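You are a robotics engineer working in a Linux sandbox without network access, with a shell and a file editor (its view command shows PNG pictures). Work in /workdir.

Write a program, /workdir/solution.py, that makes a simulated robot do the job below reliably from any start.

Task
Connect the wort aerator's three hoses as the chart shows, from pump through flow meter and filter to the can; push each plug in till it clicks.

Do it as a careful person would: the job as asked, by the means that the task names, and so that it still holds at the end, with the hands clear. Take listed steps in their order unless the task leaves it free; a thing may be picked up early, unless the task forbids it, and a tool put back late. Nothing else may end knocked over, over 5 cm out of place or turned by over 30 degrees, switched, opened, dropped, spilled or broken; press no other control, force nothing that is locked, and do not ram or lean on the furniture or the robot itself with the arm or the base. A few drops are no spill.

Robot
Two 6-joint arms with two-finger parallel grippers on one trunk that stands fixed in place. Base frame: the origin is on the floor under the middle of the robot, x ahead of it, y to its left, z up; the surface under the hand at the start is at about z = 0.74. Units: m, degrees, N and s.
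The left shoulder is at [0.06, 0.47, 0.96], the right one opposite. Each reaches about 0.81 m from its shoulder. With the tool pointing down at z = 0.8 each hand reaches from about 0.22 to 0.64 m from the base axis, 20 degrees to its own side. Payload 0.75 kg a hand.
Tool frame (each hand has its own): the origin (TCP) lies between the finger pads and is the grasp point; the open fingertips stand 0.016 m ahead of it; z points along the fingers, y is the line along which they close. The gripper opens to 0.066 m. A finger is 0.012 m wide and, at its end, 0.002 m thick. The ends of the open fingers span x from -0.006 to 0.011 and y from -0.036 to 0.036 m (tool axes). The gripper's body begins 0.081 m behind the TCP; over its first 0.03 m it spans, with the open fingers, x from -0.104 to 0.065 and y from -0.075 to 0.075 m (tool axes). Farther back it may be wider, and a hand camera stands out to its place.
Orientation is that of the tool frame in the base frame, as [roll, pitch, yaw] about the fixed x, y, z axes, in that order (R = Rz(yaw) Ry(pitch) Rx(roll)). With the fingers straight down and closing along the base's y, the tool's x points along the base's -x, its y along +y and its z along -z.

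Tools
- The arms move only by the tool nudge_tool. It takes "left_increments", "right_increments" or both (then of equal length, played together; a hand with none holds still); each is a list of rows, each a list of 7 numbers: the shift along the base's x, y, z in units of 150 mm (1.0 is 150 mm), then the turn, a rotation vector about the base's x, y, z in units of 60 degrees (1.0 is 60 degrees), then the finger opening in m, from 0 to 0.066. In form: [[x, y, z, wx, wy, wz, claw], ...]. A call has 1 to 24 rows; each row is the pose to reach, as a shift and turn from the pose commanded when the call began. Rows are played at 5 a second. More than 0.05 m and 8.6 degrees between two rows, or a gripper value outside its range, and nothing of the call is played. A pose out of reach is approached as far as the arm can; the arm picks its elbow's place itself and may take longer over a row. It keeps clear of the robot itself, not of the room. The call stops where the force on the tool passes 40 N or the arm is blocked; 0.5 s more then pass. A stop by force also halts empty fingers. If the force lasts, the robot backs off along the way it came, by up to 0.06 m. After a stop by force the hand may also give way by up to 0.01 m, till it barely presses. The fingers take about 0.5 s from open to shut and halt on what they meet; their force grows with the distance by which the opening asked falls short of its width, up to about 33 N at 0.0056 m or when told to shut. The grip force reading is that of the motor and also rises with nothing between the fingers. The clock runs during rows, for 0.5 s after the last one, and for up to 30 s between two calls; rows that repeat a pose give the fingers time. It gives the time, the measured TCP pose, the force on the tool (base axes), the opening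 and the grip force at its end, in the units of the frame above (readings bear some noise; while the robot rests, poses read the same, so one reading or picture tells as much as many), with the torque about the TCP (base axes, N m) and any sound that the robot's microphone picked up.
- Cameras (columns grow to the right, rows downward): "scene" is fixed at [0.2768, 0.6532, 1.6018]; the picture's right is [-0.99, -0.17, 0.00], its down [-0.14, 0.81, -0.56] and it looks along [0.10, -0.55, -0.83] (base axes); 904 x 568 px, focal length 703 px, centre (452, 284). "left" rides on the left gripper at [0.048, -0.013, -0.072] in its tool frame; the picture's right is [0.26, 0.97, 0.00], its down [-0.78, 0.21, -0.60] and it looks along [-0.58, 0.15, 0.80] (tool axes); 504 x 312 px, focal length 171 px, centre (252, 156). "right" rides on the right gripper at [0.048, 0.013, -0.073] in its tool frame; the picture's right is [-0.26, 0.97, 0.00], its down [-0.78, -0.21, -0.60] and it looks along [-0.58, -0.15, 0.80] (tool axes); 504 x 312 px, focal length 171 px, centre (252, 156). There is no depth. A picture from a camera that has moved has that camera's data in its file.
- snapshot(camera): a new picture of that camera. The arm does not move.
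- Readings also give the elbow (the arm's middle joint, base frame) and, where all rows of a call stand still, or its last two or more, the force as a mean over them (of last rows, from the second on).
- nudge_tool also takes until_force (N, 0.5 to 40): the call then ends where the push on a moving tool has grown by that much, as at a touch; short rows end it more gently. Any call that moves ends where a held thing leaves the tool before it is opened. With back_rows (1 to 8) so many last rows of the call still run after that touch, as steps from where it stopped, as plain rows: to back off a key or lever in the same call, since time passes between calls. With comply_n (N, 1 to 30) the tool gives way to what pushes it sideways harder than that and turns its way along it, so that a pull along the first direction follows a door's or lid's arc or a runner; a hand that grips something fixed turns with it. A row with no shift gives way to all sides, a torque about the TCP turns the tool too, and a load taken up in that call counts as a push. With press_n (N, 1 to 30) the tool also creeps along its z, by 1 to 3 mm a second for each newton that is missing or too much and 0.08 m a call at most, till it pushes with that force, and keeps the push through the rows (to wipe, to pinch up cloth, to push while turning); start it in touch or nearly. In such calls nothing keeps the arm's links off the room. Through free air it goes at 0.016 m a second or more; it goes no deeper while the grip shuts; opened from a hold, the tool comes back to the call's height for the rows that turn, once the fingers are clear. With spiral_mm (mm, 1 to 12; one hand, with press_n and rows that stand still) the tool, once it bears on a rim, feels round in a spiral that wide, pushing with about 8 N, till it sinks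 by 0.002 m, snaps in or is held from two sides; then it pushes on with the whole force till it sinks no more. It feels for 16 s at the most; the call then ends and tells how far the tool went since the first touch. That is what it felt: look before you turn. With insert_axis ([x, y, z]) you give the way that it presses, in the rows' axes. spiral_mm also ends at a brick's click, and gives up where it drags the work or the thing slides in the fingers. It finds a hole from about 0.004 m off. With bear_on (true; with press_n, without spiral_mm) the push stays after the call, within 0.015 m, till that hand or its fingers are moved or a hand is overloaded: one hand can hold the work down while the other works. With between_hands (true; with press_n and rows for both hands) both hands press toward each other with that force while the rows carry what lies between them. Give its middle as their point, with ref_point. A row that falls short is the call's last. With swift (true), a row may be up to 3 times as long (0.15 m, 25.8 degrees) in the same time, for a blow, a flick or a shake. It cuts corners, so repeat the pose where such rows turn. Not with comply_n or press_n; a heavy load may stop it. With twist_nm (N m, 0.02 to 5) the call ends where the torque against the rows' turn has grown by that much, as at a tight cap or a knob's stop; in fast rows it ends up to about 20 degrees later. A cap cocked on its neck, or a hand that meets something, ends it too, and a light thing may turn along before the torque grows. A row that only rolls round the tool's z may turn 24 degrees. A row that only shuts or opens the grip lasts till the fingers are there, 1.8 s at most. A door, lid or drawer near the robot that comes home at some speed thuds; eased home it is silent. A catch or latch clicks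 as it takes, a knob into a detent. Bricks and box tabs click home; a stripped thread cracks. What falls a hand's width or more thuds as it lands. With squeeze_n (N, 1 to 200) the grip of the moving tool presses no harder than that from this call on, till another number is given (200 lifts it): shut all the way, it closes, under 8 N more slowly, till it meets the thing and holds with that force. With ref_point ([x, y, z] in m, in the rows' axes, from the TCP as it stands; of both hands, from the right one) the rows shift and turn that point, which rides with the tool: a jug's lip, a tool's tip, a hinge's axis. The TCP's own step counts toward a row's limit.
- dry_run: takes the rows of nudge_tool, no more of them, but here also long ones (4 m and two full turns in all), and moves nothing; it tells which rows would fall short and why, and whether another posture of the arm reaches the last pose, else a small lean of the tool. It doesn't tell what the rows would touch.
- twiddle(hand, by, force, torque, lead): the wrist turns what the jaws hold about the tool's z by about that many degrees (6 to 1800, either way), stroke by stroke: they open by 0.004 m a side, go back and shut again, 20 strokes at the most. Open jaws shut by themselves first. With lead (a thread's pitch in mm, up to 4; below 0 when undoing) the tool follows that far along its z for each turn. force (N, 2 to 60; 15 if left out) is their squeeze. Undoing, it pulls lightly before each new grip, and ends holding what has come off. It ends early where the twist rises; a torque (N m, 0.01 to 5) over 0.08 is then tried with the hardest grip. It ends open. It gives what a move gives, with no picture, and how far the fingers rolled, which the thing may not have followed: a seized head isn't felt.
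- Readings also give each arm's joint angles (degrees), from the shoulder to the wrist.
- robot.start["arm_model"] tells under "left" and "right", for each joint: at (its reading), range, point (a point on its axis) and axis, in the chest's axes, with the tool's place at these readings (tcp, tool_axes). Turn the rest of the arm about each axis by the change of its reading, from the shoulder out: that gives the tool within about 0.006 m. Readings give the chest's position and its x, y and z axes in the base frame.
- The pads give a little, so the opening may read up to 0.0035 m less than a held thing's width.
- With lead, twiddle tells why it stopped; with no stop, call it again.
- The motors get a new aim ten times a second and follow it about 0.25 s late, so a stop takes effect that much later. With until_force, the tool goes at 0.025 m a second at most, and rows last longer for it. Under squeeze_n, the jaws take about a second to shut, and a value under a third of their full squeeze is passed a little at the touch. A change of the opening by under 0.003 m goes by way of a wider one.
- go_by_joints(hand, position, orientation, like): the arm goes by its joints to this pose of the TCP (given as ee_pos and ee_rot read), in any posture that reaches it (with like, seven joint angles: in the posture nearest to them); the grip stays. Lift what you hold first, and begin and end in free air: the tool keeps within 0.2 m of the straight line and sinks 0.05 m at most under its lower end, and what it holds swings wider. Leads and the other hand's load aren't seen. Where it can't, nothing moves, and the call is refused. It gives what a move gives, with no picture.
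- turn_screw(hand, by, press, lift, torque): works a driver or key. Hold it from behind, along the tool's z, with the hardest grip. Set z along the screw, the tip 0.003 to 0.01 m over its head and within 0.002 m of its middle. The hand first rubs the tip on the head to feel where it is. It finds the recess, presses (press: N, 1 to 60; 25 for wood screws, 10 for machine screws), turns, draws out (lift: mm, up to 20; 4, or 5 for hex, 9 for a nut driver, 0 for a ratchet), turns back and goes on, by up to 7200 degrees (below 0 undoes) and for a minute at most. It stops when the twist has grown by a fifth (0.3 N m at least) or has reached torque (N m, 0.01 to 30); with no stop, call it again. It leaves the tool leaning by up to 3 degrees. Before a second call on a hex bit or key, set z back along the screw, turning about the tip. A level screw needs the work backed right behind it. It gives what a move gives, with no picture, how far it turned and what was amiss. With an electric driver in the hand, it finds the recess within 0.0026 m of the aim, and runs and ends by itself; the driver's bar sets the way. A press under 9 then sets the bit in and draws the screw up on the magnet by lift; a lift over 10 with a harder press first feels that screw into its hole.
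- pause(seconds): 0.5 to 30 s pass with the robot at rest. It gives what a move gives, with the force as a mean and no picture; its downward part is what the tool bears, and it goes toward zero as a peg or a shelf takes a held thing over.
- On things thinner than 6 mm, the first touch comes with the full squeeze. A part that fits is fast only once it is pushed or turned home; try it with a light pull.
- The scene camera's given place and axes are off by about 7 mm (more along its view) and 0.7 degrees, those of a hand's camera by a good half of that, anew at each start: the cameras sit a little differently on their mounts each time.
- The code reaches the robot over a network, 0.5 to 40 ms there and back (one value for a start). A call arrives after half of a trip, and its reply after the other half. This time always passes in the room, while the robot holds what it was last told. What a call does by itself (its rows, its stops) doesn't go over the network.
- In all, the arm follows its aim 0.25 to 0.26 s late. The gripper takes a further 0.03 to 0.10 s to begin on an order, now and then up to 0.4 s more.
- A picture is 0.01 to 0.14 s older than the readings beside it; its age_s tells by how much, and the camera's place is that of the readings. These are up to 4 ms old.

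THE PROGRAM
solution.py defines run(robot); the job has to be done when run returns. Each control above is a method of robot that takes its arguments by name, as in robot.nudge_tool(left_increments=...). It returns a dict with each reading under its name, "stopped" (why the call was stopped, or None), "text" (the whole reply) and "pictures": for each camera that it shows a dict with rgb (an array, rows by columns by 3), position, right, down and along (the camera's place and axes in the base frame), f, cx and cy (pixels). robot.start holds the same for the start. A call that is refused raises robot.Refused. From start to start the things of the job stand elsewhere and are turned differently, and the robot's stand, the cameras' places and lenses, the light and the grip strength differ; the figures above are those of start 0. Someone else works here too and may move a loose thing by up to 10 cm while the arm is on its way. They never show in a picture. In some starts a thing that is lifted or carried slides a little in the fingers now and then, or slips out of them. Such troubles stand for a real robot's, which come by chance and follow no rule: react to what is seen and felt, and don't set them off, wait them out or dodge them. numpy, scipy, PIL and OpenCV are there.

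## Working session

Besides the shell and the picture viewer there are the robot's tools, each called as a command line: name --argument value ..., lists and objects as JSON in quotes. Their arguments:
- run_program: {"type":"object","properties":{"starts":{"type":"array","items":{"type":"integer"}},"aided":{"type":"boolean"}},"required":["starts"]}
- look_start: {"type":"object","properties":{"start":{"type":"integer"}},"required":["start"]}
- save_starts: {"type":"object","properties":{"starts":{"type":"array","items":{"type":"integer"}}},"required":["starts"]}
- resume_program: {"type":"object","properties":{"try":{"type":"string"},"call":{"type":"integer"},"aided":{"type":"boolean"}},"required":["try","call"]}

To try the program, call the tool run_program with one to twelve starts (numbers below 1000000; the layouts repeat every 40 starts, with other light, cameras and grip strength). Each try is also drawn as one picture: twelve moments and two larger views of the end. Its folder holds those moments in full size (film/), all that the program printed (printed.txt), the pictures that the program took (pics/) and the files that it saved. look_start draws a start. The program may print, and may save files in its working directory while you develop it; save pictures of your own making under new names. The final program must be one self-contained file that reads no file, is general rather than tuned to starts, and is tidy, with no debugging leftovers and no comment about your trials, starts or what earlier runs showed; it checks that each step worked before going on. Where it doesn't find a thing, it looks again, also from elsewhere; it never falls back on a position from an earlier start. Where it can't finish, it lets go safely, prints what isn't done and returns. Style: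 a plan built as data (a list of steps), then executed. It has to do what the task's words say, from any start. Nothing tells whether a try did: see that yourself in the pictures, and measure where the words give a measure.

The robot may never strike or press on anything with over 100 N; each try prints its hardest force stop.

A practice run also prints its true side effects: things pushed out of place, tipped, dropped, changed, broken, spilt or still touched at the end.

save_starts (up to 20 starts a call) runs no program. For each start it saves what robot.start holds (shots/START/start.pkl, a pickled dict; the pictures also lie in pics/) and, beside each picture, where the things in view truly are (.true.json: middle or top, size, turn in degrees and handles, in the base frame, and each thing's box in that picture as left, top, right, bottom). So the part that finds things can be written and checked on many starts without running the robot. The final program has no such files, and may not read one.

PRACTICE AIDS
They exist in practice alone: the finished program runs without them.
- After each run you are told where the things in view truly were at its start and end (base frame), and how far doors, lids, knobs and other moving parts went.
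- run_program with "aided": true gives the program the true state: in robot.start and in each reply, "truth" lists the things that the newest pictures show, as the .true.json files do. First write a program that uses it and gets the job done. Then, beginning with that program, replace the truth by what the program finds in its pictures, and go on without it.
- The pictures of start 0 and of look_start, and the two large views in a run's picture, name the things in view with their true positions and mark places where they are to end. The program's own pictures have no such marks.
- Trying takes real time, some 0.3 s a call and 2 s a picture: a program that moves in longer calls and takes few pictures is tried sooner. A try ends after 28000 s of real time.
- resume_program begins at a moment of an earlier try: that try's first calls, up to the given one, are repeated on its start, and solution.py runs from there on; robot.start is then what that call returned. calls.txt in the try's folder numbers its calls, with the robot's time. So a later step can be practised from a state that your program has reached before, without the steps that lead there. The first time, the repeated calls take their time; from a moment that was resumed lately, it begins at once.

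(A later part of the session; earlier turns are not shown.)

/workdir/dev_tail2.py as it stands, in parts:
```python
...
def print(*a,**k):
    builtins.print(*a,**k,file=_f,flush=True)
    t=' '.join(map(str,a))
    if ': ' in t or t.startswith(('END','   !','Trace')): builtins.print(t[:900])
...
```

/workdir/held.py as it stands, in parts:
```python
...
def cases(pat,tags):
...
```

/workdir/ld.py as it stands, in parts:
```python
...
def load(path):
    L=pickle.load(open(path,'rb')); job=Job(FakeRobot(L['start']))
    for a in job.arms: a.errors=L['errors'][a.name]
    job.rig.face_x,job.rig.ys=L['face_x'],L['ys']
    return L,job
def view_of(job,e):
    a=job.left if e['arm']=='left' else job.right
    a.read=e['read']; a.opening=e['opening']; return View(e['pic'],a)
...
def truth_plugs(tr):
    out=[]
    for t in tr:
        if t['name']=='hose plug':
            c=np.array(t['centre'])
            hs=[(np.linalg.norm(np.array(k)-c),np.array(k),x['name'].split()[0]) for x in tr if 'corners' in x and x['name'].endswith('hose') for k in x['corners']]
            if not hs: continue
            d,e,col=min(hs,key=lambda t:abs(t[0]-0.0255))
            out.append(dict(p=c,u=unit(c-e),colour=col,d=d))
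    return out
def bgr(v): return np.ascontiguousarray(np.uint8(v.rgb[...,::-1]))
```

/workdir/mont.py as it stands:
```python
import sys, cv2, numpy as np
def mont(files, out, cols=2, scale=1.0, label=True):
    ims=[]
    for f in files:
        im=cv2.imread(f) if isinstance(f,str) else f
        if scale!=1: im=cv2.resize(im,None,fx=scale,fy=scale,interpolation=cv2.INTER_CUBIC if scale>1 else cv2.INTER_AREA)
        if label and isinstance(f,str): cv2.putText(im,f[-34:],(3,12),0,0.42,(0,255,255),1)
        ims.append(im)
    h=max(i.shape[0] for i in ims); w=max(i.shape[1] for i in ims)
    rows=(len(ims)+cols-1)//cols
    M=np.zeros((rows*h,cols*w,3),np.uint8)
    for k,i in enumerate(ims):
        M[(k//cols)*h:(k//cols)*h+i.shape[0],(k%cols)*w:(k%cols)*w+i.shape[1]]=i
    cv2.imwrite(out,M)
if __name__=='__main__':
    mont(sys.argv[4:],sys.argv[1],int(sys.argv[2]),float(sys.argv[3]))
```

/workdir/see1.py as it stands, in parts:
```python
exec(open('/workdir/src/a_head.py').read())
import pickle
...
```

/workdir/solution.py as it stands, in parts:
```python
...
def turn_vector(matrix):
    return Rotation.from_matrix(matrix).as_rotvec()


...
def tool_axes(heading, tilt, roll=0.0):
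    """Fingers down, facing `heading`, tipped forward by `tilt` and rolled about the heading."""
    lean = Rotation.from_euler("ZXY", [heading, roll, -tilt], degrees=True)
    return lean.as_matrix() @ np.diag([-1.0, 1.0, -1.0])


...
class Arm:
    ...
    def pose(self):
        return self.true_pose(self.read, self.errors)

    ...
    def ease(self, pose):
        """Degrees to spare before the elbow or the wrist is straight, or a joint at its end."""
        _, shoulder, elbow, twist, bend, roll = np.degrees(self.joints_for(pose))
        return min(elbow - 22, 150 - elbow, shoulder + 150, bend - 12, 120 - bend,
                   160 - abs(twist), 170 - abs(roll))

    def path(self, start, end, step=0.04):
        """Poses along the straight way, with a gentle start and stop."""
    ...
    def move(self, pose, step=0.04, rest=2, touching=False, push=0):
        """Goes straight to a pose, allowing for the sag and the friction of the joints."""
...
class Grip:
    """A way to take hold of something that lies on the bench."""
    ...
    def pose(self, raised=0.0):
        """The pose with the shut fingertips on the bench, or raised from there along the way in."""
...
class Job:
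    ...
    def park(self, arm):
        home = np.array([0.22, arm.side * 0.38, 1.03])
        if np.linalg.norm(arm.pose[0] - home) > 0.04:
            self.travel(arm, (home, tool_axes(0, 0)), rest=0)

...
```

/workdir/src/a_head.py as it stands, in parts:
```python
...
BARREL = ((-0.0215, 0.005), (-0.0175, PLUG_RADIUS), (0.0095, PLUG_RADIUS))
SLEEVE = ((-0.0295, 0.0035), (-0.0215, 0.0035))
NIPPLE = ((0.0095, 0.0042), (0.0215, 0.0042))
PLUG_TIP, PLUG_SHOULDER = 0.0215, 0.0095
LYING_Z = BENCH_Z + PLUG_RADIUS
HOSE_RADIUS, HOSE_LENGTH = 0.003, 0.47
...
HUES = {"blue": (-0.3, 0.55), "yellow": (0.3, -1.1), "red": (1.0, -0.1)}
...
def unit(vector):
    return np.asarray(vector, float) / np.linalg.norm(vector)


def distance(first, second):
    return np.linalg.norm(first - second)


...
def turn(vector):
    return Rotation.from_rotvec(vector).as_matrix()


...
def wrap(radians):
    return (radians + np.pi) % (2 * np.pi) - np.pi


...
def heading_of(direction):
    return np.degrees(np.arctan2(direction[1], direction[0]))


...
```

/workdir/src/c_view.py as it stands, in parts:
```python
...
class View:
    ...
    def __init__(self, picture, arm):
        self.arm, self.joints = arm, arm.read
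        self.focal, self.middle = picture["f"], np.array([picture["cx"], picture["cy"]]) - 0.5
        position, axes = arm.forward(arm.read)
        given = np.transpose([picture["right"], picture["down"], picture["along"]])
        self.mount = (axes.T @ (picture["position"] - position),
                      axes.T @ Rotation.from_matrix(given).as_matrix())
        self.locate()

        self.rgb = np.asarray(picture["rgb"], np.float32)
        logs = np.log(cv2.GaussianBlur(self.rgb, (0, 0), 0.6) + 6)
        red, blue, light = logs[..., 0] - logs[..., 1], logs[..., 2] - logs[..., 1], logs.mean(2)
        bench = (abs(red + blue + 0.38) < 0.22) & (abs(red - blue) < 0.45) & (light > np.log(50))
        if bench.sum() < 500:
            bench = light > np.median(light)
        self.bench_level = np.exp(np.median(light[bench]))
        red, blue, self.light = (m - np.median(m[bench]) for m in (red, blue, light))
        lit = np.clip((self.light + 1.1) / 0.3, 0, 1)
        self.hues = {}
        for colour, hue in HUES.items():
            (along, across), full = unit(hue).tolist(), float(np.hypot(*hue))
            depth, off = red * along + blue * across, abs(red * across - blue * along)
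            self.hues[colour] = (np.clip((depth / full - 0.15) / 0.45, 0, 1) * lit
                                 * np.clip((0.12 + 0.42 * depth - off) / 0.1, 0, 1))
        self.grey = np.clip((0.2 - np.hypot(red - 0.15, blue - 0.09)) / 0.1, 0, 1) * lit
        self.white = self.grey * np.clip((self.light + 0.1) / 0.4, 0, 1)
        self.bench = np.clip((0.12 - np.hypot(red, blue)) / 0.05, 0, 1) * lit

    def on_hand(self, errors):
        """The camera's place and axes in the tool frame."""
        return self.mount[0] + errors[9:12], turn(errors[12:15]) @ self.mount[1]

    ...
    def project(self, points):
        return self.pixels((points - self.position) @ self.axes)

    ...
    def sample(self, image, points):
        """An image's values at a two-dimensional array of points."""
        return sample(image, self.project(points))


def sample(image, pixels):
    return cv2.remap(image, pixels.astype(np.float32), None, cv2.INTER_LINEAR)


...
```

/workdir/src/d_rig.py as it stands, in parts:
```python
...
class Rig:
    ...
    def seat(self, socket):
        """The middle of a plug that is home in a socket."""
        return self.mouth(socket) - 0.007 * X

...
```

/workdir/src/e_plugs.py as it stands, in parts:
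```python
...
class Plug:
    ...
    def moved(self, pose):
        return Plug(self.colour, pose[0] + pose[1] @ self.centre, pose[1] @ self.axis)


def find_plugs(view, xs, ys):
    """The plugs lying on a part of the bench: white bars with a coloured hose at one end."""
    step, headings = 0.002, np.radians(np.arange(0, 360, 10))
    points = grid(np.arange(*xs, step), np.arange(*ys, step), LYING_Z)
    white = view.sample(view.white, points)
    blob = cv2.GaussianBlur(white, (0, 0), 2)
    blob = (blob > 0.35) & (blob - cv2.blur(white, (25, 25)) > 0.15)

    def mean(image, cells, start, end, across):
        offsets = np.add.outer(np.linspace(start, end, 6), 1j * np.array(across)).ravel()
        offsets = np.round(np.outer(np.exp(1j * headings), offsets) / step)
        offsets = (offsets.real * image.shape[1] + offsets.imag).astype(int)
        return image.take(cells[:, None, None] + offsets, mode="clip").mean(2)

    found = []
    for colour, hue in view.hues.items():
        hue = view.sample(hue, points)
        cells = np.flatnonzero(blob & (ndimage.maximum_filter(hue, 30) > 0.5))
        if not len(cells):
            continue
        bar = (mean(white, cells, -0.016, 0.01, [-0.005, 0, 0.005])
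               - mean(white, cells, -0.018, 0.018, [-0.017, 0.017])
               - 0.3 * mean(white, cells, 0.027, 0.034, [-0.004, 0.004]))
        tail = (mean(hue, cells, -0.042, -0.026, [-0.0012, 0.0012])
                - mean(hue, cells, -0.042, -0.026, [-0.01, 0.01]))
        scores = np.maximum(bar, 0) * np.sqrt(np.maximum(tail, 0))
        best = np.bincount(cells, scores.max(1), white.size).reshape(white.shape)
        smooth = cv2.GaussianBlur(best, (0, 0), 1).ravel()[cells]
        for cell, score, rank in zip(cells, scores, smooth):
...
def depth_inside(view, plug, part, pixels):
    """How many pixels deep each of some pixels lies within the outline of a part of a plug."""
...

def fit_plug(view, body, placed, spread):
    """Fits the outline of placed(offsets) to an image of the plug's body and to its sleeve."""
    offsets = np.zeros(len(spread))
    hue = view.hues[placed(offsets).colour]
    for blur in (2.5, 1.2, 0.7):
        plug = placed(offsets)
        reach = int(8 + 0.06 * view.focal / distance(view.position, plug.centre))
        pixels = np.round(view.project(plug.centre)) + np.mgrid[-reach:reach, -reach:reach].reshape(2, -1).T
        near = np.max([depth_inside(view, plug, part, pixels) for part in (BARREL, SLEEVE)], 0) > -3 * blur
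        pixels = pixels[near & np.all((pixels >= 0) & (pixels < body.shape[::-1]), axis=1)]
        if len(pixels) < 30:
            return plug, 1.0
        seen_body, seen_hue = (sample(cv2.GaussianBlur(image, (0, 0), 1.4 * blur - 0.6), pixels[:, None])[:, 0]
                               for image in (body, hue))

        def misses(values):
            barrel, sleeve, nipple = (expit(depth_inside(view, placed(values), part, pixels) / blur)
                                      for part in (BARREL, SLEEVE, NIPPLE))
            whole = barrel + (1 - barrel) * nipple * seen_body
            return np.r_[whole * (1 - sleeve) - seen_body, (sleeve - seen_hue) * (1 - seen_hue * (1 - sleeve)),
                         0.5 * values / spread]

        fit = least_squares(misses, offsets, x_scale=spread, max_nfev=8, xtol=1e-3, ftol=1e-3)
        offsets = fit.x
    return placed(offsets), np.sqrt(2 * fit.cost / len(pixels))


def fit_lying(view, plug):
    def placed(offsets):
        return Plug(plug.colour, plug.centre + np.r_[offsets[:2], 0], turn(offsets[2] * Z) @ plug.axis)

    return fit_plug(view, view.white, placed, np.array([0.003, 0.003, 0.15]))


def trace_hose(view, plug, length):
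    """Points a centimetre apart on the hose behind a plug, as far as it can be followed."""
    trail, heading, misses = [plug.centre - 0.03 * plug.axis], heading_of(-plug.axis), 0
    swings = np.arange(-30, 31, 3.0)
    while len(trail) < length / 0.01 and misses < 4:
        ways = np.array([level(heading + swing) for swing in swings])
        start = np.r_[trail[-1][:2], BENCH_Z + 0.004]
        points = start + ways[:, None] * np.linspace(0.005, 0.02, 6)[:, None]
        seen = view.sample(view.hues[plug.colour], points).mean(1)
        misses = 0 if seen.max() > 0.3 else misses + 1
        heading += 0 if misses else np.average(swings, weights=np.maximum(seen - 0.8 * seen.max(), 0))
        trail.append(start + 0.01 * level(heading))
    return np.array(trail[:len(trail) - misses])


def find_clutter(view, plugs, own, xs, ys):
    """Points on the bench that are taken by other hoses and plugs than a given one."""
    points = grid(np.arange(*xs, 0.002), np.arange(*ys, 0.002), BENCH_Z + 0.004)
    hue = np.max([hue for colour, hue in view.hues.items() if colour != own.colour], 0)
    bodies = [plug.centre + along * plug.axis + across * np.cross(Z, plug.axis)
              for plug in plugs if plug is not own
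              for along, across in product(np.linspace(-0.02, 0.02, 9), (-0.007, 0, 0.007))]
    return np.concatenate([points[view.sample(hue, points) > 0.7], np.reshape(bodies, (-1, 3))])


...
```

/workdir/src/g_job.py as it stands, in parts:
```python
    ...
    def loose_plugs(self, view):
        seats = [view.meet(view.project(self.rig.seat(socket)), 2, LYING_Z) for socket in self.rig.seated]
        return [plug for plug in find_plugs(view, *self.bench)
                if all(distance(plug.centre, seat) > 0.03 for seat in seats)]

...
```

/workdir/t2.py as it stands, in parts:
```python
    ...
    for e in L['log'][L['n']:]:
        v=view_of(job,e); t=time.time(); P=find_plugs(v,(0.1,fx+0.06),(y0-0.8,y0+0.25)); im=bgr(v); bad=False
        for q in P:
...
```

View /workdir/view/a.png

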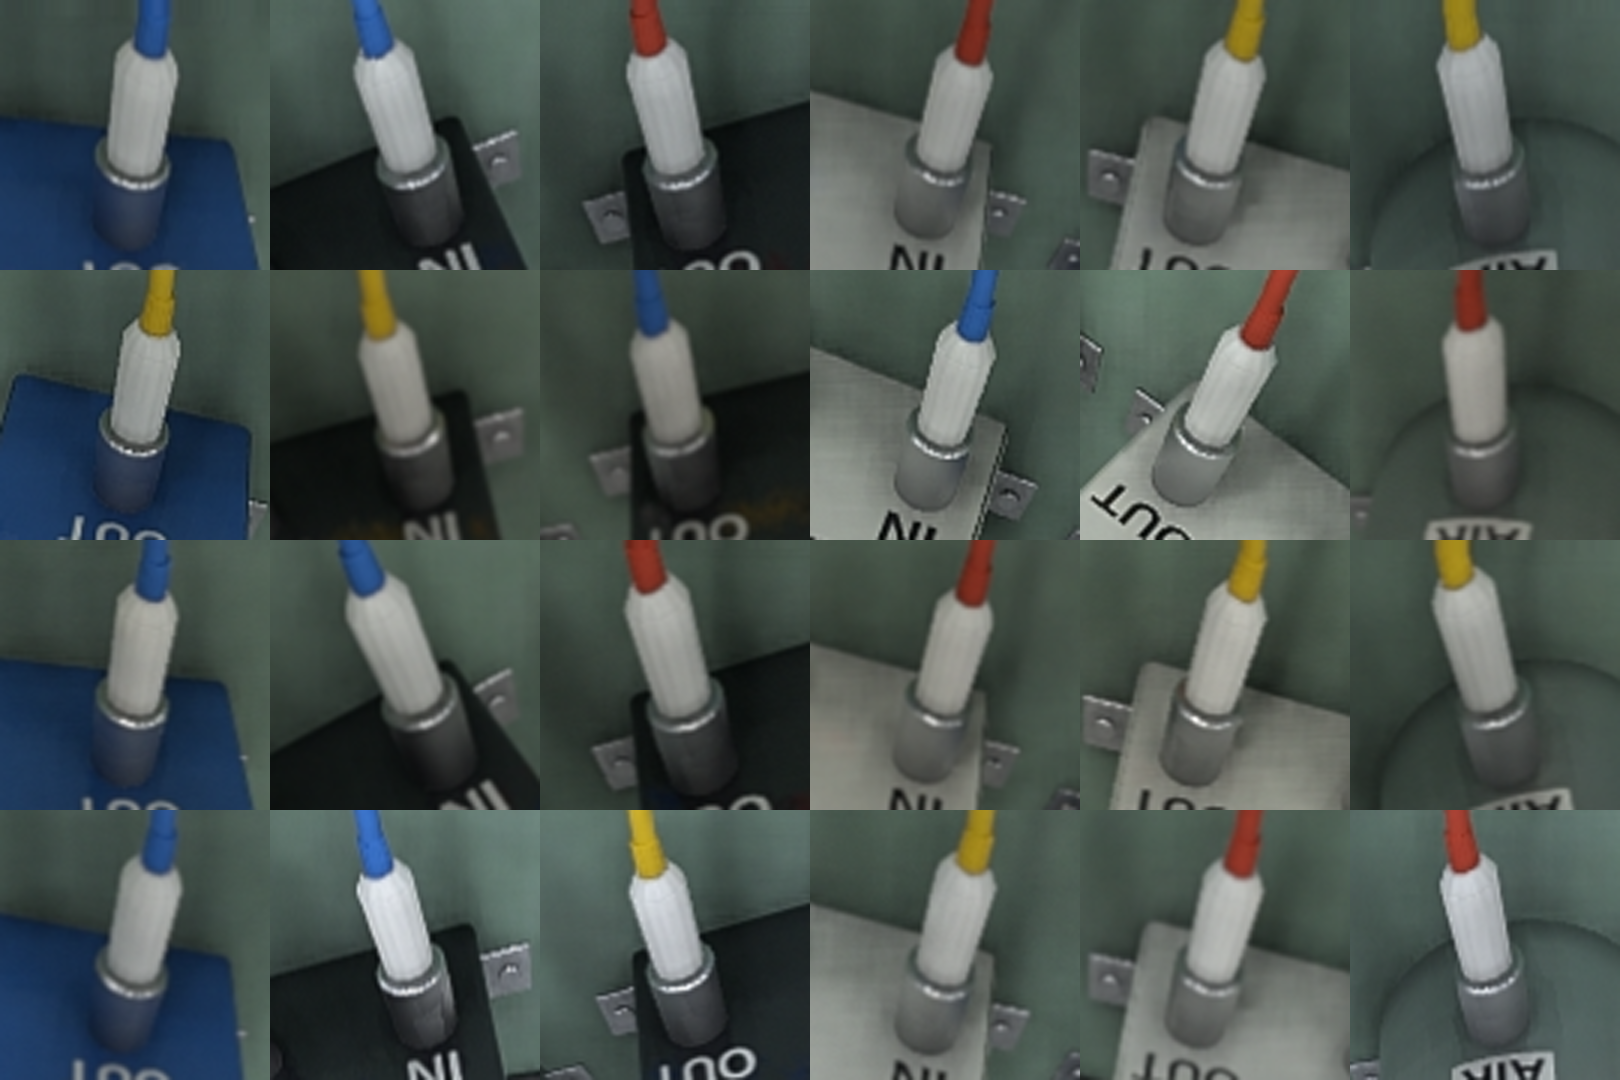

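```bash
cd /workdir && python - <<'E'
s=open('src/c_view.py').read()
s=s.replace("""        logs = np.log(cv2.GaussianBlur(self.rgb, (0, 0), 0.6) + 6)
""","""        self.logs = np.log(cv2.GaussianBlur(self.rgb, (0, 0), 0.8) + 12)
        logs = np.log(cv2.GaussianBlur(self.rgb, (0, 0), 0.6) + 6)
""")
open('src/c_view.py','w').write(s)
s=open('src/a_head.py').read()
s=s.replace("""PLUG_TIP, PLUG_SHOULDER = 0.0215, 0.0095
""","""# The edges that it shows from behind: places, radius, angles round it, weight, whether coloured.
REAR_EDGES = (([-0.0215], 0.0036, np.linspace(-90, 90, 9), 0.7, True),
              ([-0.028, -0.026, -0.024], 0.0036, [-90, 90], 0.3, True),
              ([-0.0175], 0.0082, [-130, -115, -100, -85, 85, 100, 115, 130], 0.7, False),
              ([-0.012, 0.002, 0.007], 0.0082, [-84, 84], 0.3, False))
FRONT_EDGE = ([0.0095], 0.0082, np.linspace(-50, 50, 11), 1, False)
PLUG_TIP, PLUG_SHOULDER = 0.0215, 0.0095
""")
open('src/a_head.py','w').write(s)
s=open('src/e_plugs.py').read()
s=s.replace('''def trace_hose(''','''def edge_scores(view, colour, centres, axes, edges, reach):
    """For each edge and each of many placings of a plug, how well the picture shows it there."""
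    aside = np.cross(axes, view.position - centres)
    aside /= np.linalg.norm(aside, axis=1, keepdims=True)
    scores = []
    for places, radius, angles, _, coloured in edges:
        along, angle = (g.reshape(-1, 1) for g in np.meshgrid(places, np.radians(angles)))
        outward = np.cross(aside, axes)[:, None] * np.cos(angle) + aside[:, None] * np.sin(angle)
        rim = centres[:, None] + along * axes[:, None] + radius * outward
        pixels = view.project(rim)
        across = view.project(rim + 1e-4 * outward) - pixels
        across *= reach / np.linalg.norm(across, axis=2, keepdims=True)
        step = sample(view.logs, pixels - across) - sample(view.logs, pixels + across)
        if coloured:
            red, blue = unit(HUES[colour])
            strength = np.maximum(step @ [red, -red - blue, blue], 0) / 0.6
        else:
            strength = np.sqrt(step.mean(2) ** 2 + 48 * step.var(2)) / 0.4
        scores.append(np.mean(strength / (strength + 1), axis=1))
    return np.array(scores)


def match_plug(view, plug, sideways, edges, ranges, spread):
    """Finds a plug near where it is expected: slid along, up or sideways, and tipped.

    Gives the plug, and how well the colour of its sleeve shows.
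    """
    up, best = np.cross(plug.axis, sideways), np.zeros(4)
    for half, counts, reach in (ranges + (1.8,), ((0.0024, 0.0012, 0.0009, 0.05), (9, 9, 7, 7), 1.3),
                                ((0.001, 0.0005, 0.0003, 0.02), (7, 7, 5, 7), 1.1)):
        offsets = best + list(product(*map(np.linspace, -np.array(half), half, counts)))
        axes = np.cos(offsets[:, 3:]) * plug.axis + np.sin(offsets[:, 3:]) * up
        centres = plug.centre + 0.004 * (axes - plug.axis) + offsets[:, :3] @ [plug.axis, up, sideways]
        scores = edge_scores(view, plug.colour, centres, axes, edges, reach)
        index = np.argmax([edge[3] for edge in edges] @ scores
                          - 0.016 * np.hypot(1, offsets / spread).sum(1))
        best = offsets[index]
    return Plug(plug.colour, centres[index], axes[index]), scores[:, index]


def trace_hose(''')
open('src/e_plugs.py','w').write(s)
E
cat > t9.py <<'E'
from ld import *
from held import cases
import sys,time
def robust(E): E=np.array(E); return '\n'.join(str(x.round(2)) for x in (np.median(E,0),1.48*np.median(abs(E-np.median(E,0)),0),E.min(0),E.max(0)))
E=[]
for p in sorted(glob.glob('runs/02[01]_start*/log.pkl')):
    L,job=load(p)
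    for i,e in enumerate(L['log']):
        if e['tag']=='after':
            v=view_of(job,e); c=job.rig.seat(e['socket']); col=e['seated'][e['socket']]
            f,sc=match_plug(v,Plug(col,c,X),Y,REAR_EDGES,((0.016,0,0.002,0),(33,1,5,1)),(0.02,0.0002,0.001,0.01))
            # rim
            xs=np.arange(-0.005,0.005,0.0002)
            E.append([*1000*(f.centre-c),np.degrees(f.axis[2]),*sc])
print(len(E)); print(robust(E))
for tag in ('gate',):
  for spread in ((0.003,0.002,0.0005,0.12),(0.003,0.0007,0.0004,0.04),(0.003,0.0004,0.0003,0.02)):
    E=[]
    for p,i,v,h,c,u,tilt in cases('runs/02[01]*',[tag]):
        m=h.moved(v.hand); t=time.time()
        g,sc=match_plug(v,m,v.hand[1][:,1],(*REAR_EDGES,FRONT_EDGE),((0.009,0.006,0,0.42),(13,21,1,33)),spread); dt=time.time()-t
        pit=lambda a:np.degrees(np.arcsin(a[2])); tip=c+0.0215*np.array([1,u[1],np.sin(np.radians(tilt-90))])
        E.append([*1000*(m.centre+0.0215*m.axis-tip),pit(m.axis)-(tilt-90),*1000*(g.centre+0.0215*g.axis-tip),pit(g.axis)-(tilt-90),*sc])
    print(spread,len(E),dt); print(robust(E))
E
python t9.py
```

```text
36
[-2.4   0.38  0.    0.    0.47  0.46  0.58  0.61]
[0.49 1.07 0.   0.   0.06 0.07 0.02 0.04]
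[-4.33 -2.   -0.03 -0.38  0.38  0.22  0.53  0.51]
[-1.33  1.7   0.    0.    0.54  0.53  0.61  0.68]
(0.003, 0.002, 0.0005, 0.12) 40 0.15589165687561035
[-0.31 -0.01 -0.19 -0.11 -0.94 -0.18 -0.29 -0.01  0.45  0.47  0.46  0.46  0.69]
[1.38 0.76 0.72 0.46 0.84 0.76 1.01 1.04 0.06 0.07 0.05 0.03 0.13]
[-50.69 -32.32  -2.78  -5.28 -60.35 -32.82  -3.92 -24.03   0.13   0.05   0.22   0.31   0.25]
[ 3.3   6.53 37.7   3.06  1.53  6.52 20.12  2.85  0.56  0.55  0.56  0.59  0.82]
(0.003, 0.0007, 0.0004, 0.04) 40 0.15949773788452148
[-0.31 -0.01 -0.19 -0.11 -1.25 -0.15 -0.26 -0.03  0.45  0.47  0.46  0.46  0.68]
[1.38 0.76 0.72 0.46 0.9  0.65 0.82 0.94 0.06 0.07 0.05 0.03 0.13]
[-50.69 -32.32  -2.78  -5.28 -53.38 -31.76  -2.17  -4.36   0.1    0.1    0.3    0.37   0.23]
[ 3.3   6.53 37.7   3.06  1.8   6.52 41.12  6.16  0.56  0.54  0.56  0.58  0.82]
(0.003, 0.0004, 0.0003, 0.02) 40 0.17993545532226562
[-0.31 -0.01 -0.19 -0.11 -1.37 -0.11 -0.29 -0.22  0.45  0.47  0.46  0.45  0.68]
[1.38 0.76 0.72 0.46 1.09 0.69 0.8  0.81 0.07 0.07 0.06 0.03 0.13]
[-50.69 -32.32  -2.78  -5.28 -51.94 -31.42  -1.84  -3.79   0.06   0.12   0.29   0.38   0.23]
[ 3.3   6.53 37.7   3.06  2.07  6.53 38.74  2.28  0.56  0.54  0.55  0.58  0.82]
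```

```bash
cd /workdir && cat > t10.py <<'E'
from ld import *
from held import cases
data=[]
for p in sorted(glob.glob('runs/02[01]_start*/log.pkl')):
    L,job=load(p)
    for i,e in enumerate(L['log']):
        if e['tag']=='after':
            v=view_of(job,e); c=job.rig.seat(e['socket']); col=e['seated'][e['socket']]
            f,sc=match_plug(v,Plug(col,c,X),Y,REAR_EDGES,((0.016,0,0.002,0),(33,1,5,1)),(0.02,0.0002,0.001,0.01))
            data.append((v,col,c+(f.centre-c)*Y,X)); 
            if f.centre[0]-c[0]<-0.0035: print(p,i,e['socket'],f.centre-c,job.rig.face_x)
held=[]
for p,i,v,h,c,u,tilt in cases('runs/02[01]*',['gate']):
    m=h.moved(v.hand)
    if distance(m.centre,c)<0.008: held.append((v,h.colour,np.r_[c[0],m.centre[1],c[2]],unit(np.array([1,m.axis[1],np.sin(np.radians(tilt-90))]))))
for name,D in (('seated',data),('held',held)):
    for k,edge in enumerate((*REAR_EDGES,FRONT_EDGE)):
        best=[]
        for da in np.arange(-0.004,0.0041,0.0005):
            for dr in np.arange(-0.0008,0.00121,0.0004):
                ed=(np.array(edge[0])+da,edge[1]+dr,*edge[2:])
                best.append((np.mean([edge_scores(v,col,c[None],a[None],[ed],1.1)[0,0] for v,col,c,a in D]),da,dr))
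        print(name,k,np.array(sorted(best)[-3:])*[1,1000,1000])
E
python t10.py | tr -d '\n' | sed 's/seated/\nseated/g; s/held/\nheld/g; s/runs/\nruns/g'
```

```text
runs/021_start10/log.pkl 21 pump OUT [-0.0043 -0.0002  0.    ] 0.4634835025871701
seated 0 [[ 0.4284 -3.      0.    ] [ 0.4303 -2.5     0.    ] [ 0.4335 -3.      0.4   ]]
seated 1 [[ 0.4535 -1.5     0.    ] [ 0.4558 -0.5     0.    ] [ 0.4572 -1.      0.    ]]
seated 2 [[ 0.5673 -2.5     0.    ] [ 0.5688 -2.      0.    ] [ 0.5701 -1.5     0.4   ]]
seated 3 [[ 0.6175 -4.      0.    ] [ 0.6195 -3.5     0.4   ] [ 0.6227 -4.      0.4   ]]
seated 4 [[0.5258 2.5    0.    ] [0.5302 2.     0.8   ] [0.5333 1.5    1.2   ]]
held 0 [[ 0.3788 -1.5     0.    ] [ 0.3828 -2.      0.4   ] [ 0.3856 -2.5     0.4   ]]
held 1 [[ 0.4426 -2.      0.    ] [ 0.4434 -1.      0.    ] [ 0.4438 -1.5     0.    ]]
held 2 [[ 0.4212  1.      0.4   ] [ 0.4212  0.5     0.4   ] [ 0.4222 -0.5     0.    ]]
held 3 [[0.4558 3.     0.    ] [0.4579 3.5    0.    ] [0.4603 4.     0.    ]]
held 4 [[ 0.5377  1.     -0.8   ] [ 0.5391 -0.5    -0.4   ] [ 0.5397  0.5    -0.8   ]]
```

```bash
cd /workdir && python - <<'E'
s=open('src/a_head.py').read()
s=s.replace("(([-0.0215], 0.0036,","(([-0.0238], 0.0037,").replace("[-0.028, -0.026, -0.024], 0.0036","[-0.03, -0.028, -0.026], 0.0036").replace("([-0.0175], 0.0082, [-130","([-0.0185], 0.0082, [-130").replace("FRONT_EDGE = ([0.0095], 0.0082","FRONT_EDGE = ([0.0095], 0.0078")
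open('src/a_head.py','w').write(s)
E
python t9.py
```

```text
36
[-0.67  0.38  0.    0.    0.46  0.47  0.57  0.6 ]
[0.49 1.07 0.   0.   0.06 0.07 0.03 0.04]
[-2.33 -2.   -0.03 -0.38  0.38  0.22  0.53  0.5 ]
[0.67 1.7  0.   0.   0.53 0.53 0.61 0.66]
(0.003, 0.002, 0.0005, 0.12) 40 0.15824413299560547
[-0.31 -0.01 -0.19 -0.11  0.01 -0.12 -0.4  -0.94  0.45  0.47  0.46  0.46  0.7 ]
[1.38 0.76 0.72 0.46 1.06 0.77 0.78 0.99 0.07 0.07 0.05 0.04 0.12]
[-50.69 -32.32  -2.78  -5.28 -60.65 -33.31  -4.06 -25.2    0.12   0.06   0.22   0.29   0.25]
[ 3.3   6.53 37.7   3.06  1.77  6.37 20.01  1.52  0.56  0.53  0.57  0.59  0.82]
(0.003, 0.0007, 0.0004, 0.04) 40 0.15710163116455078
[-0.31 -0.01 -0.19 -0.11  0.08 -0.07 -0.54 -0.91  0.45  0.46  0.46  0.46  0.7 ]
[1.38 0.76 0.72 0.46 1.03 0.8  0.78 0.61 0.07 0.07 0.05 0.04 0.12]
[-50.69 -32.32  -2.78  -5.28 -51.69 -31.55  -2.55  -4.91   0.11   0.1    0.29   0.36   0.21]
[ 3.3   6.53 37.7   3.06  3.03  6.37 39.74  3.16  0.55  0.53  0.56  0.59  0.82]
(0.003, 0.0004, 0.0003, 0.02) 40 0.15610933303833008
[-0.31 -0.01 -0.19 -0.11 -0.16 -0.04 -0.47 -0.68  0.45  0.47  0.46  0.46  0.69]
[1.38 0.76 0.72 0.46 1.27 0.75 0.78 0.84 0.07 0.07 0.05 0.04 0.12]
[-50.69 -32.32  -2.78  -5.28 -51.39 -31.51  -2.16  -4.17   0.1    0.11   0.29   0.37   0.21]
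[ 3.3   6.53 37.7   3.06  3.3   6.37 38.68  1.51  0.55  0.53  0.56  0.58  0.82]
```

```bash
cd /workdir && sed -i 's/(\[-0.0238\], 0.0037/([-0.0232], 0.0037/' src/a_head.py && sed -i 's/self.mouth(socket) - 0.007 \* X/self.mouth(socket) - 0.0075 * X/' src/d_rig.py && cat > t11.py <<'E'
from ld import *
import sys,time
ims=[];E=[];n=0;miss=0;false=0
for p in sorted(sum((glob.glob('runs/'+a+'/log.pkl') for a in sys.argv[1:]),[])):
    L,job=load(p); fx=job.rig.face_x; sh=np.array([fx-(0.4635+0.05*round((fx-0.4635)/0.05)),0,0]); y0=job.rig.ys['pump OUT']; sh[1]=y0-(0.17+0.05*round((y0-0.17)/0.05))
    last=None
    for i,e in enumerate(L['log']):
        if e['tag'] not in('hover','scan') and not (e['tag']=='' and e['socket']): continue
        if not e['truth']: continue
        v=view_of(job,e); job.rig.seated=e['seated']; P=job.loose_plugs(v)
        T=[t for t in truth_plugs(e['truth']) if t['p'][2]<0.765]
        bad=[]
        for t in T:
            px=v.project(t['p']); d=distance(v.position,t['p'])
            if e['tag']=='hover':
                loc=(t['p']-v.hand[0])@v.hand[1]
                if distance(t['p'],v.hand[0])>0.075 or abs(loc[1])>0.02: continue
            elif not(40<px[0]<464 and 30<px[1]<190 and d<0.45): continue
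            n+=1; q=[q for q in P if q.colour==t['colour'] and distance(q.centre,t['p']+sh)<0.015]
            if not q: miss+=1; bad.append((t['p'],'miss '+t['colour']))
            elif e['tag']=='hover':
                q=q[0]; dd=q.centre-t['p']-sh; E.append([1000*dd@t['u'],1000*dd@np.cross(Z,t['u']),np.degrees(wrap(np.radians(heading_of(q.axis)-heading_of(t['u']))))])
                if max(abs(E[-1][0]),abs(E[-1][1]))>3.5 or abs(E[-1][2])>10: bad.append((t['p'],'off %.0f %.0f %.0f'%tuple(E[-1])))
        for q in P:
            if not any(q.colour==t['colour'] and distance(q.centre,t['p']+sh)<0.02 for t in T) and not any(t['name']=='hose plug' and t['centre'][2]<0.765 and distance(q.centre,np.array(t['centre']))<0.01 and not any(distance(np.array(t['centre']),u['p'])<1e-6 for u in T) for t in e['truth']): false+=1; bad.append((q.centre,'false '+q.colour))
        for c,txt in bad:
            if last is not None and distance(last[0],c)<0.003 and last[1]==txt+e['tag']: continue
            last=(c,txt+e['tag']); ctr=v.project(c); w=int(np.clip(0.13*171/distance(v.position,c),50,130))
            a=cv2.resize(cv2.getRectSubPix(bgr(v),(w,w),tuple(ctr)),(200,200),interpolation=cv2.INTER_CUBIC)
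            b=cv2.resize(cv2.getRectSubPix(np.uint8(255*v.white),(w,w),tuple(ctr)),(200,200))
            cv2.putText(a,f"{p[5:-8]} {i}",(2,12),0,0.42,(255,255,255)); cv2.putText(a,txt+' '+e['tag'],(2,195),0,0.42,(255,255,255))
            ims.append(np.hstack([a,np.dstack([b]*3)]))
E=np.array(E); print('n',n,'miss',miss,'false',false,'hover',len(E),np.median(E,0),1.48*np.median(abs(E-np.median(E,0)),0),len(ims))
if ims: mont(ims[:20],'view/a.png',4,1)
E
python t11.py '02[01]*'
```

```text
n 178 miss 17 false 19 hover 50 [ 0.024   0.3157 -0.1185] [1.0229 1.5155 1.163 ] 33
```

View /workdir/view/a.png

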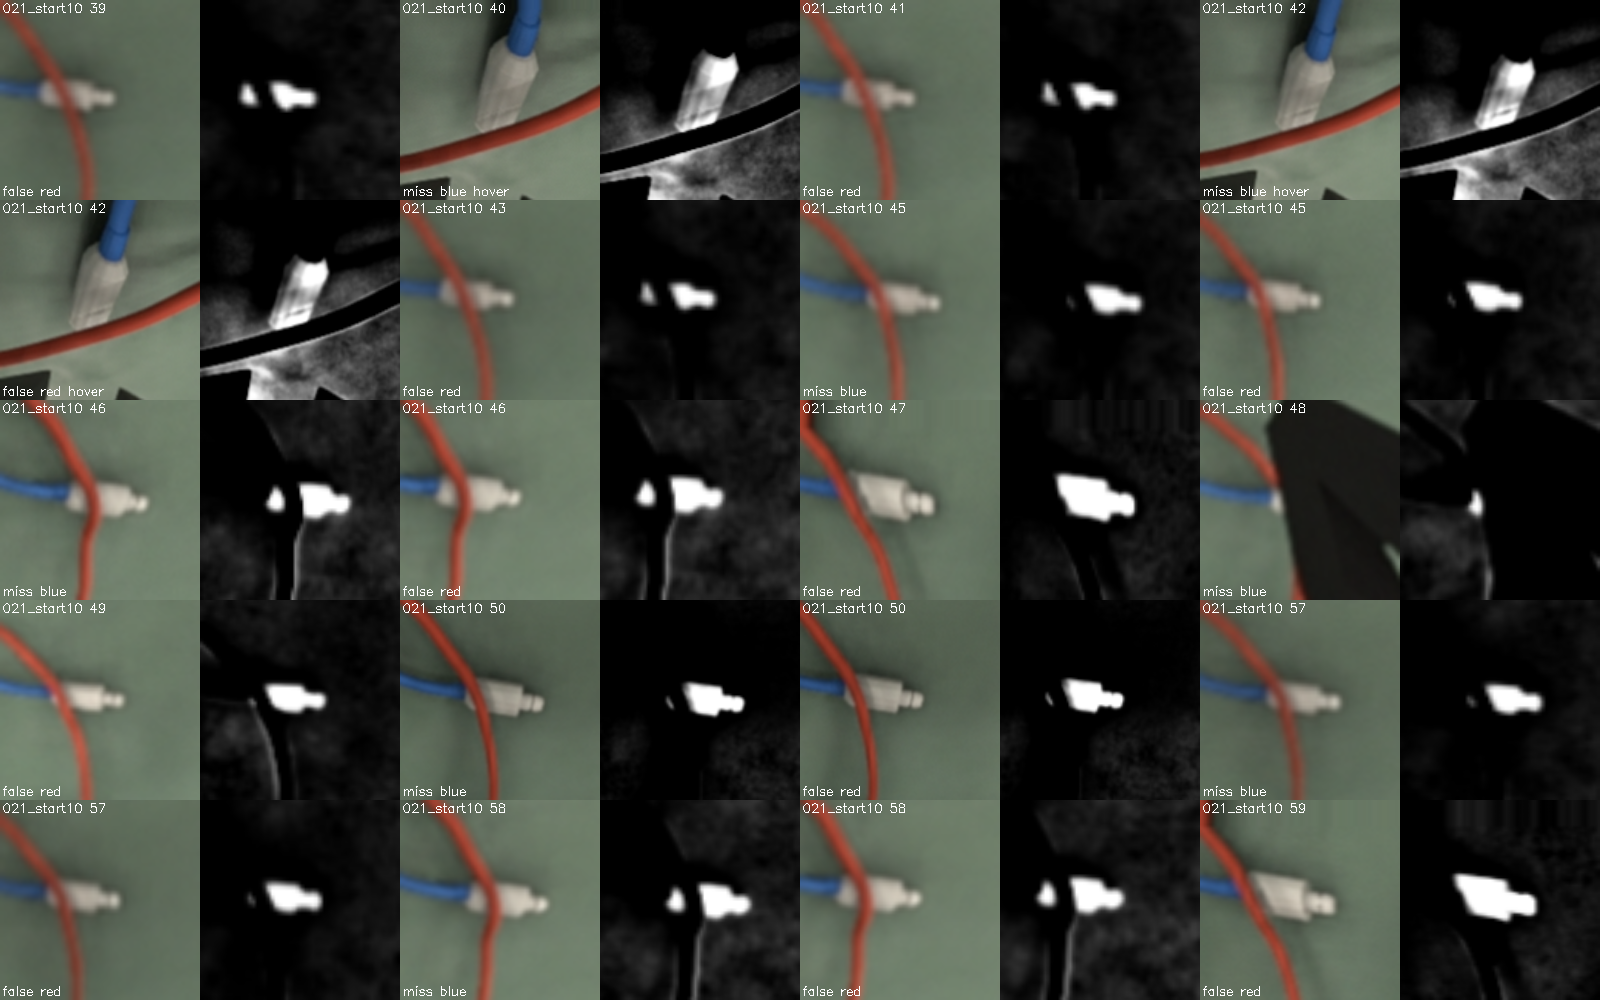

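```bash
cd /workdir && python - <<'E'
s=open('src/c_view.py').read()
old=s[s.index("        self.grey = np.clip"):s.index("    def on_hand")]
new='''        tint = np.hypot(red - 0.15, blue - 0.09)
        green = np.float32((tint > 0.09) & (np.hypot(red, blue) < 0.12)) * lit
        gloss, shade = (cv2.blur(green * image, (61, 61)) / (cv2.blur(green, (61, 61)) + 0.02)
                        for image in (0.175 - tint, self.light))
        self.white = (np.clip((0.2 - gloss - tint) / 0.1, 0, 1) * lit
                      * np.clip((self.light - np.minimum(shade, 0) + 0.1) / 0.4, 0, 1))
        self.bench = np.clip((0.12 - np.hypot(red, blue)) / 0.05, 0, 1) * lit

    def covered(self, colour):
        """Where a hose of another colour hides what lies under it."""
        others = np.max([hue for name, hue in self.hues.items() if name != colour], axis=0)
        return cv2.dilate(others, None)

'''
s=s.replace(old,new); open('src/c_view.py','w').write(s)
s=open('src/e_plugs.py').read()
s=s.replace("def find_plugs(view, xs, ys):","def find_plugs(view, colours, xs, ys):")
s=s.replace('''    for colour, hue in view.hues.items():
        hue = view.sample(hue, points)
        cells = np.flatnonzero(blob & (ndimage.maximum_filter(hue, 30) > 0.5))
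        if not len(cells):
            continue
''','''    for colour in colours:
        covered = view.sample(view.covered(colour), points)
        white, hue = (view.sample(image, points) for image in (view.white, view.hues[colour]))
        white, hue = (np.maximum(image, 0.7 * covered * ndimage.maximum_filter(image, 5))
                      for image in (white, hue))
        blob = cv2.GaussianBlur(white, (0, 0), 2)
        cells = np.flatnonzero((blob > 0.35) & (blob - cv2.blur(white, (25, 25)) > 0.15)
                               & (ndimage.maximum_filter(hue, 30) > 0.5))
        if not len(cells):
            continue
''')
s=s.replace('''    white = view.sample(view.white, points)
    blob = cv2.GaussianBlur(white, (0, 0), 2)
    blob = (blob > 0.35) & (blob - cv2.blur(white, (25, 25)) > 0.15)

    def mean''','''
    def mean''')
old=s[s.index("def fit_plug("):s.index("def edge_scores(")]
new='''def fit_lying(view, plug):
    """Fits a lying plug's outline to the picture; gives the plug and what stays unexplained."""
    offsets, spread = np.zeros(3), np.array([0.003, 0.003, 0.15])
    images = (view.white, view.hues[plug.colour], 1 - 0.8 * view.covered(plug.colour))
    reach = int(8 + 0.06 * view.focal / distance(view.position, plug.centre))

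    def placed(values):
        return Plug(plug.colour, plug.centre + np.r_[values[:2], 0], turn(values[2] * Z) @ plug.axis)

    def misses(values):
        barrel, sleeve, nipple = (expit(depth_inside(view, placed(values), part, pixels) / blur)
                                  for part in (BARREL, SLEEVE, NIPPLE))
        body = (barrel + (1 - barrel) * nipple * white) * (1 - sleeve)
        return np.r_[bare * (body - white), bare * (sleeve - hue) * (1 - hue * (1 - sleeve)),
                     0.5 * values / spread]

    for blur in (2.5, 1.2, 0.7):
        pixels = np.mgrid[-reach:reach, -reach:reach].reshape(2, -1).T
        pixels = pixels + np.round(view.project(placed(offsets).centre))
        depth = np.max([depth_inside(view, placed(offsets), part, pixels) for part in (BARREL, SLEEVE)], 0)
        pixels = pixels[(depth > -3 * blur) & np.all((pixels >= 0) & (pixels < view.white.shape[::-1]), 1)]
        if len(pixels) < 30:
            return placed(offsets), 1.0
        white, hue, bare = (sample(cv2.GaussianBlur(image, (0, 0), 1.4 * blur - 0.6), pixels[:, None])[:, 0]
                            for image in images)
        fit = least_squares(misses, offsets, x_scale=spread, max_nfev=8, xtol=1e-3, ftol=1e-3)
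        offsets = fit.x
    return placed(offsets), np.sqrt(2 * fit.cost / np.sum(bare ** 3))


'''
s=s.replace(old,new); open('src/e_plugs.py','w').write(s)
s=open('src/g_job.py').read()
s=s.replace("find_plugs(view, *self.bench)","find_plugs(view, [c for c in HUES if list(self.rig.seated.values()).count(c) < 2], *self.bench)")
open('src/g_job.py','w').write(s)
E
python t11.py '02[01]*'
```

```text
n 178 miss 3 false 0 hover 52 [-0.1812  0.2874 -0.0034] [0.9914 1.3277 1.0513] 1
```

View /workdir/view/a.png

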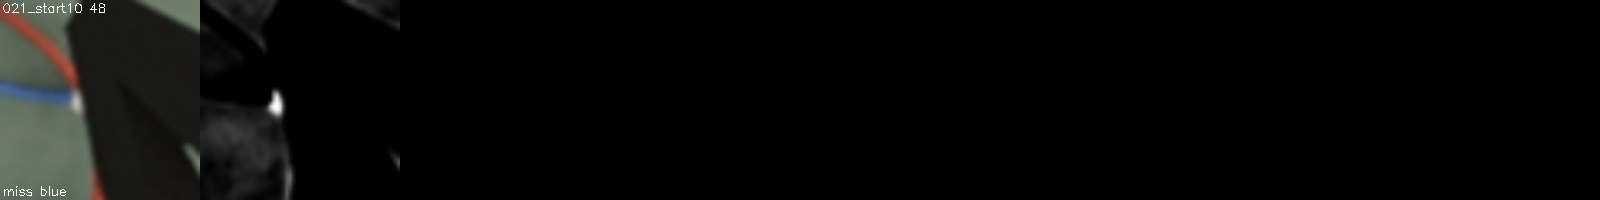

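```bash
cd /workdir && sed -i 's/P=find_plugs(v,(0.1/P=find_plugs(v,HUES,(0.1/' t2.py && time python t2.py; grep -n "bench\b" src/*.py | grep -v '"""' | head -20
```

```text
226 0.07048630714416504
[1.073  1.235  0.8869 1.0809 1.2078 0.8179 0.1582 0.3687]
[2.7137 3.46   2.6734 2.7079 3.4165 2.7171 0.2027 0.6198]
[ 6.8884  5.862  14.5302  6.9216  6.1052 14.6726  0.4131  0.6855]
src/a_head.py:34:# Hose colours as (log red/green, log blue/green), relative to the bench.
src/c_view.py:21:        bench = (abs(red + blue + 0.38) < 0.22) & (abs(red - blue) < 0.45) & (light > np.log(50))
src/c_view.py:22:        if bench.sum() < 500:
src/c_view.py:23:            bench = light > np.median(light)
src/c_view.py:24:        self.bench_level = np.exp(np.median(light[bench]))
src/c_view.py:25:        red, blue, self.light = (m - np.median(m[bench]) for m in (red, blue, light))
src/c_view.py:39:        self.bench = np.clip((0.12 - np.hypot(red, blue)) / 0.05, 0, 1) * lit
src/g_job.py:5:    def bench(self):
src/g_job.py:11:        return [plug for plug in find_plugs(view, [c for c in HUES if list(self.rig.seated.values()).count(c) < 2], *self.bench)
src/g_job.py:44:                    self.clutter = find_clutter(view, plugs, plug, *self.bench)
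src/g_job.py:98:        self.clutter = np.concatenate([self.clutter[far], find_clutter(view, plugs, plug, *self.bench)])
real	0m48.381s
user	0m47.131s
sys	0m1.910s
```

```bash
cd /workdir && cat > e1.py <<'E'
import pickle,re
def run(robot):
    job=Job(robot); arm=job.right
    job.rig.face_x=0.56
    job.park(job.left)
    arm.move((np.array([0.36,-0.2,0.87]),tool_axes(-40,15)))
    out=[]
    for y,h,t,r in product((-0.15,-0.38),(30,0,-30,-60,-90,-120,-150),(32,10,-15),(0,24,-24)):
        xs=np.arange(0.33,0.155,-0.01)
        poses=[Grip(arm,np.array([x,y,0.748]),0.008,h,t,r,0.03).pose() for x in xs]
        q=arm.sent; top=(poses[0][0]+[0.03,0,0.06],poses[0][1]); P=arm.path(q,top,0.01); P=[P[int(k)] for k in np.linspace(len(P)/5,len(P)-1,5)]
        if min(arm.ease(p) for p in P+poses[:8])<0: continue
        rows=[[*(p-q[0])/0.15,*turn_vector(a@q[1].T)/np.radians(60),0.03] for p,a in P+poses]
        try: txt=robot.dry_run(right_increments=rows)['text']
        except robot.Refused as e: txt='refused '+str(e)
        out.append((y,h,t,r,txt,[arm.ease(p) for p in poses]))
    pickle.dump(out,open('dry.pkl','wb')); print(len(out))
E
cat src/[a-g]_*.py e1.py > solution.py
```

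```text
(no output)
```

run_program --starts '[9]' --aided true

```text
start 9: the program ran to its end; ended at 7 s after 91 calls; force stops 0; side effects: none; picture: runs/023_start9/film.png
truly, at the start (base frame, m): yellow hose middle [0.279, 0.25, 0.744]; hose plug middle [0.338, 0.504, 0.748], turned 171.0 degrees; hose plug middle [0.261, -0.009, 0.748], turned 177.0 degrees; red hose middle [0.391, 0.122, 0.744]; hose plug middle [0.394, 0.384, 0.748], turned -178.0 degrees; hose plug middle [0.412, -0.139, 0.748], turned 2.0 degrees; blue hose middle [0.31, 0.047, 0.744]; hose plug middle [0.383, 0.293, 0.748], turned -23.0 degrees; hose plug middle [0.309, -0.211, 0.748], turned -178.0 degrees
truly, at the end (base frame, m): yellow hose middle [0.279, 0.25, 0.744]; hose plug middle [0.338, 0.504, 0.748], turned 171.0 degrees; hose plug middle [0.261, -0.009, 0.748], turned 177.0 degrees; red hose middle [0.391, 0.122, 0.744]; hose plug middle [0.394, 0.384, 0.748], turned -178.0 degrees; hose plug middle [0.412, -0.139, 0.748], turned 2.0 degrees; blue hose middle [0.31, 0.047, 0.744]; hose plug middle [0.383, 0.293, 0.748], turned -23.0 degrees; hose plug middle [0.309, -0.211, 0.748], turned -178.0 degrees
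89
```

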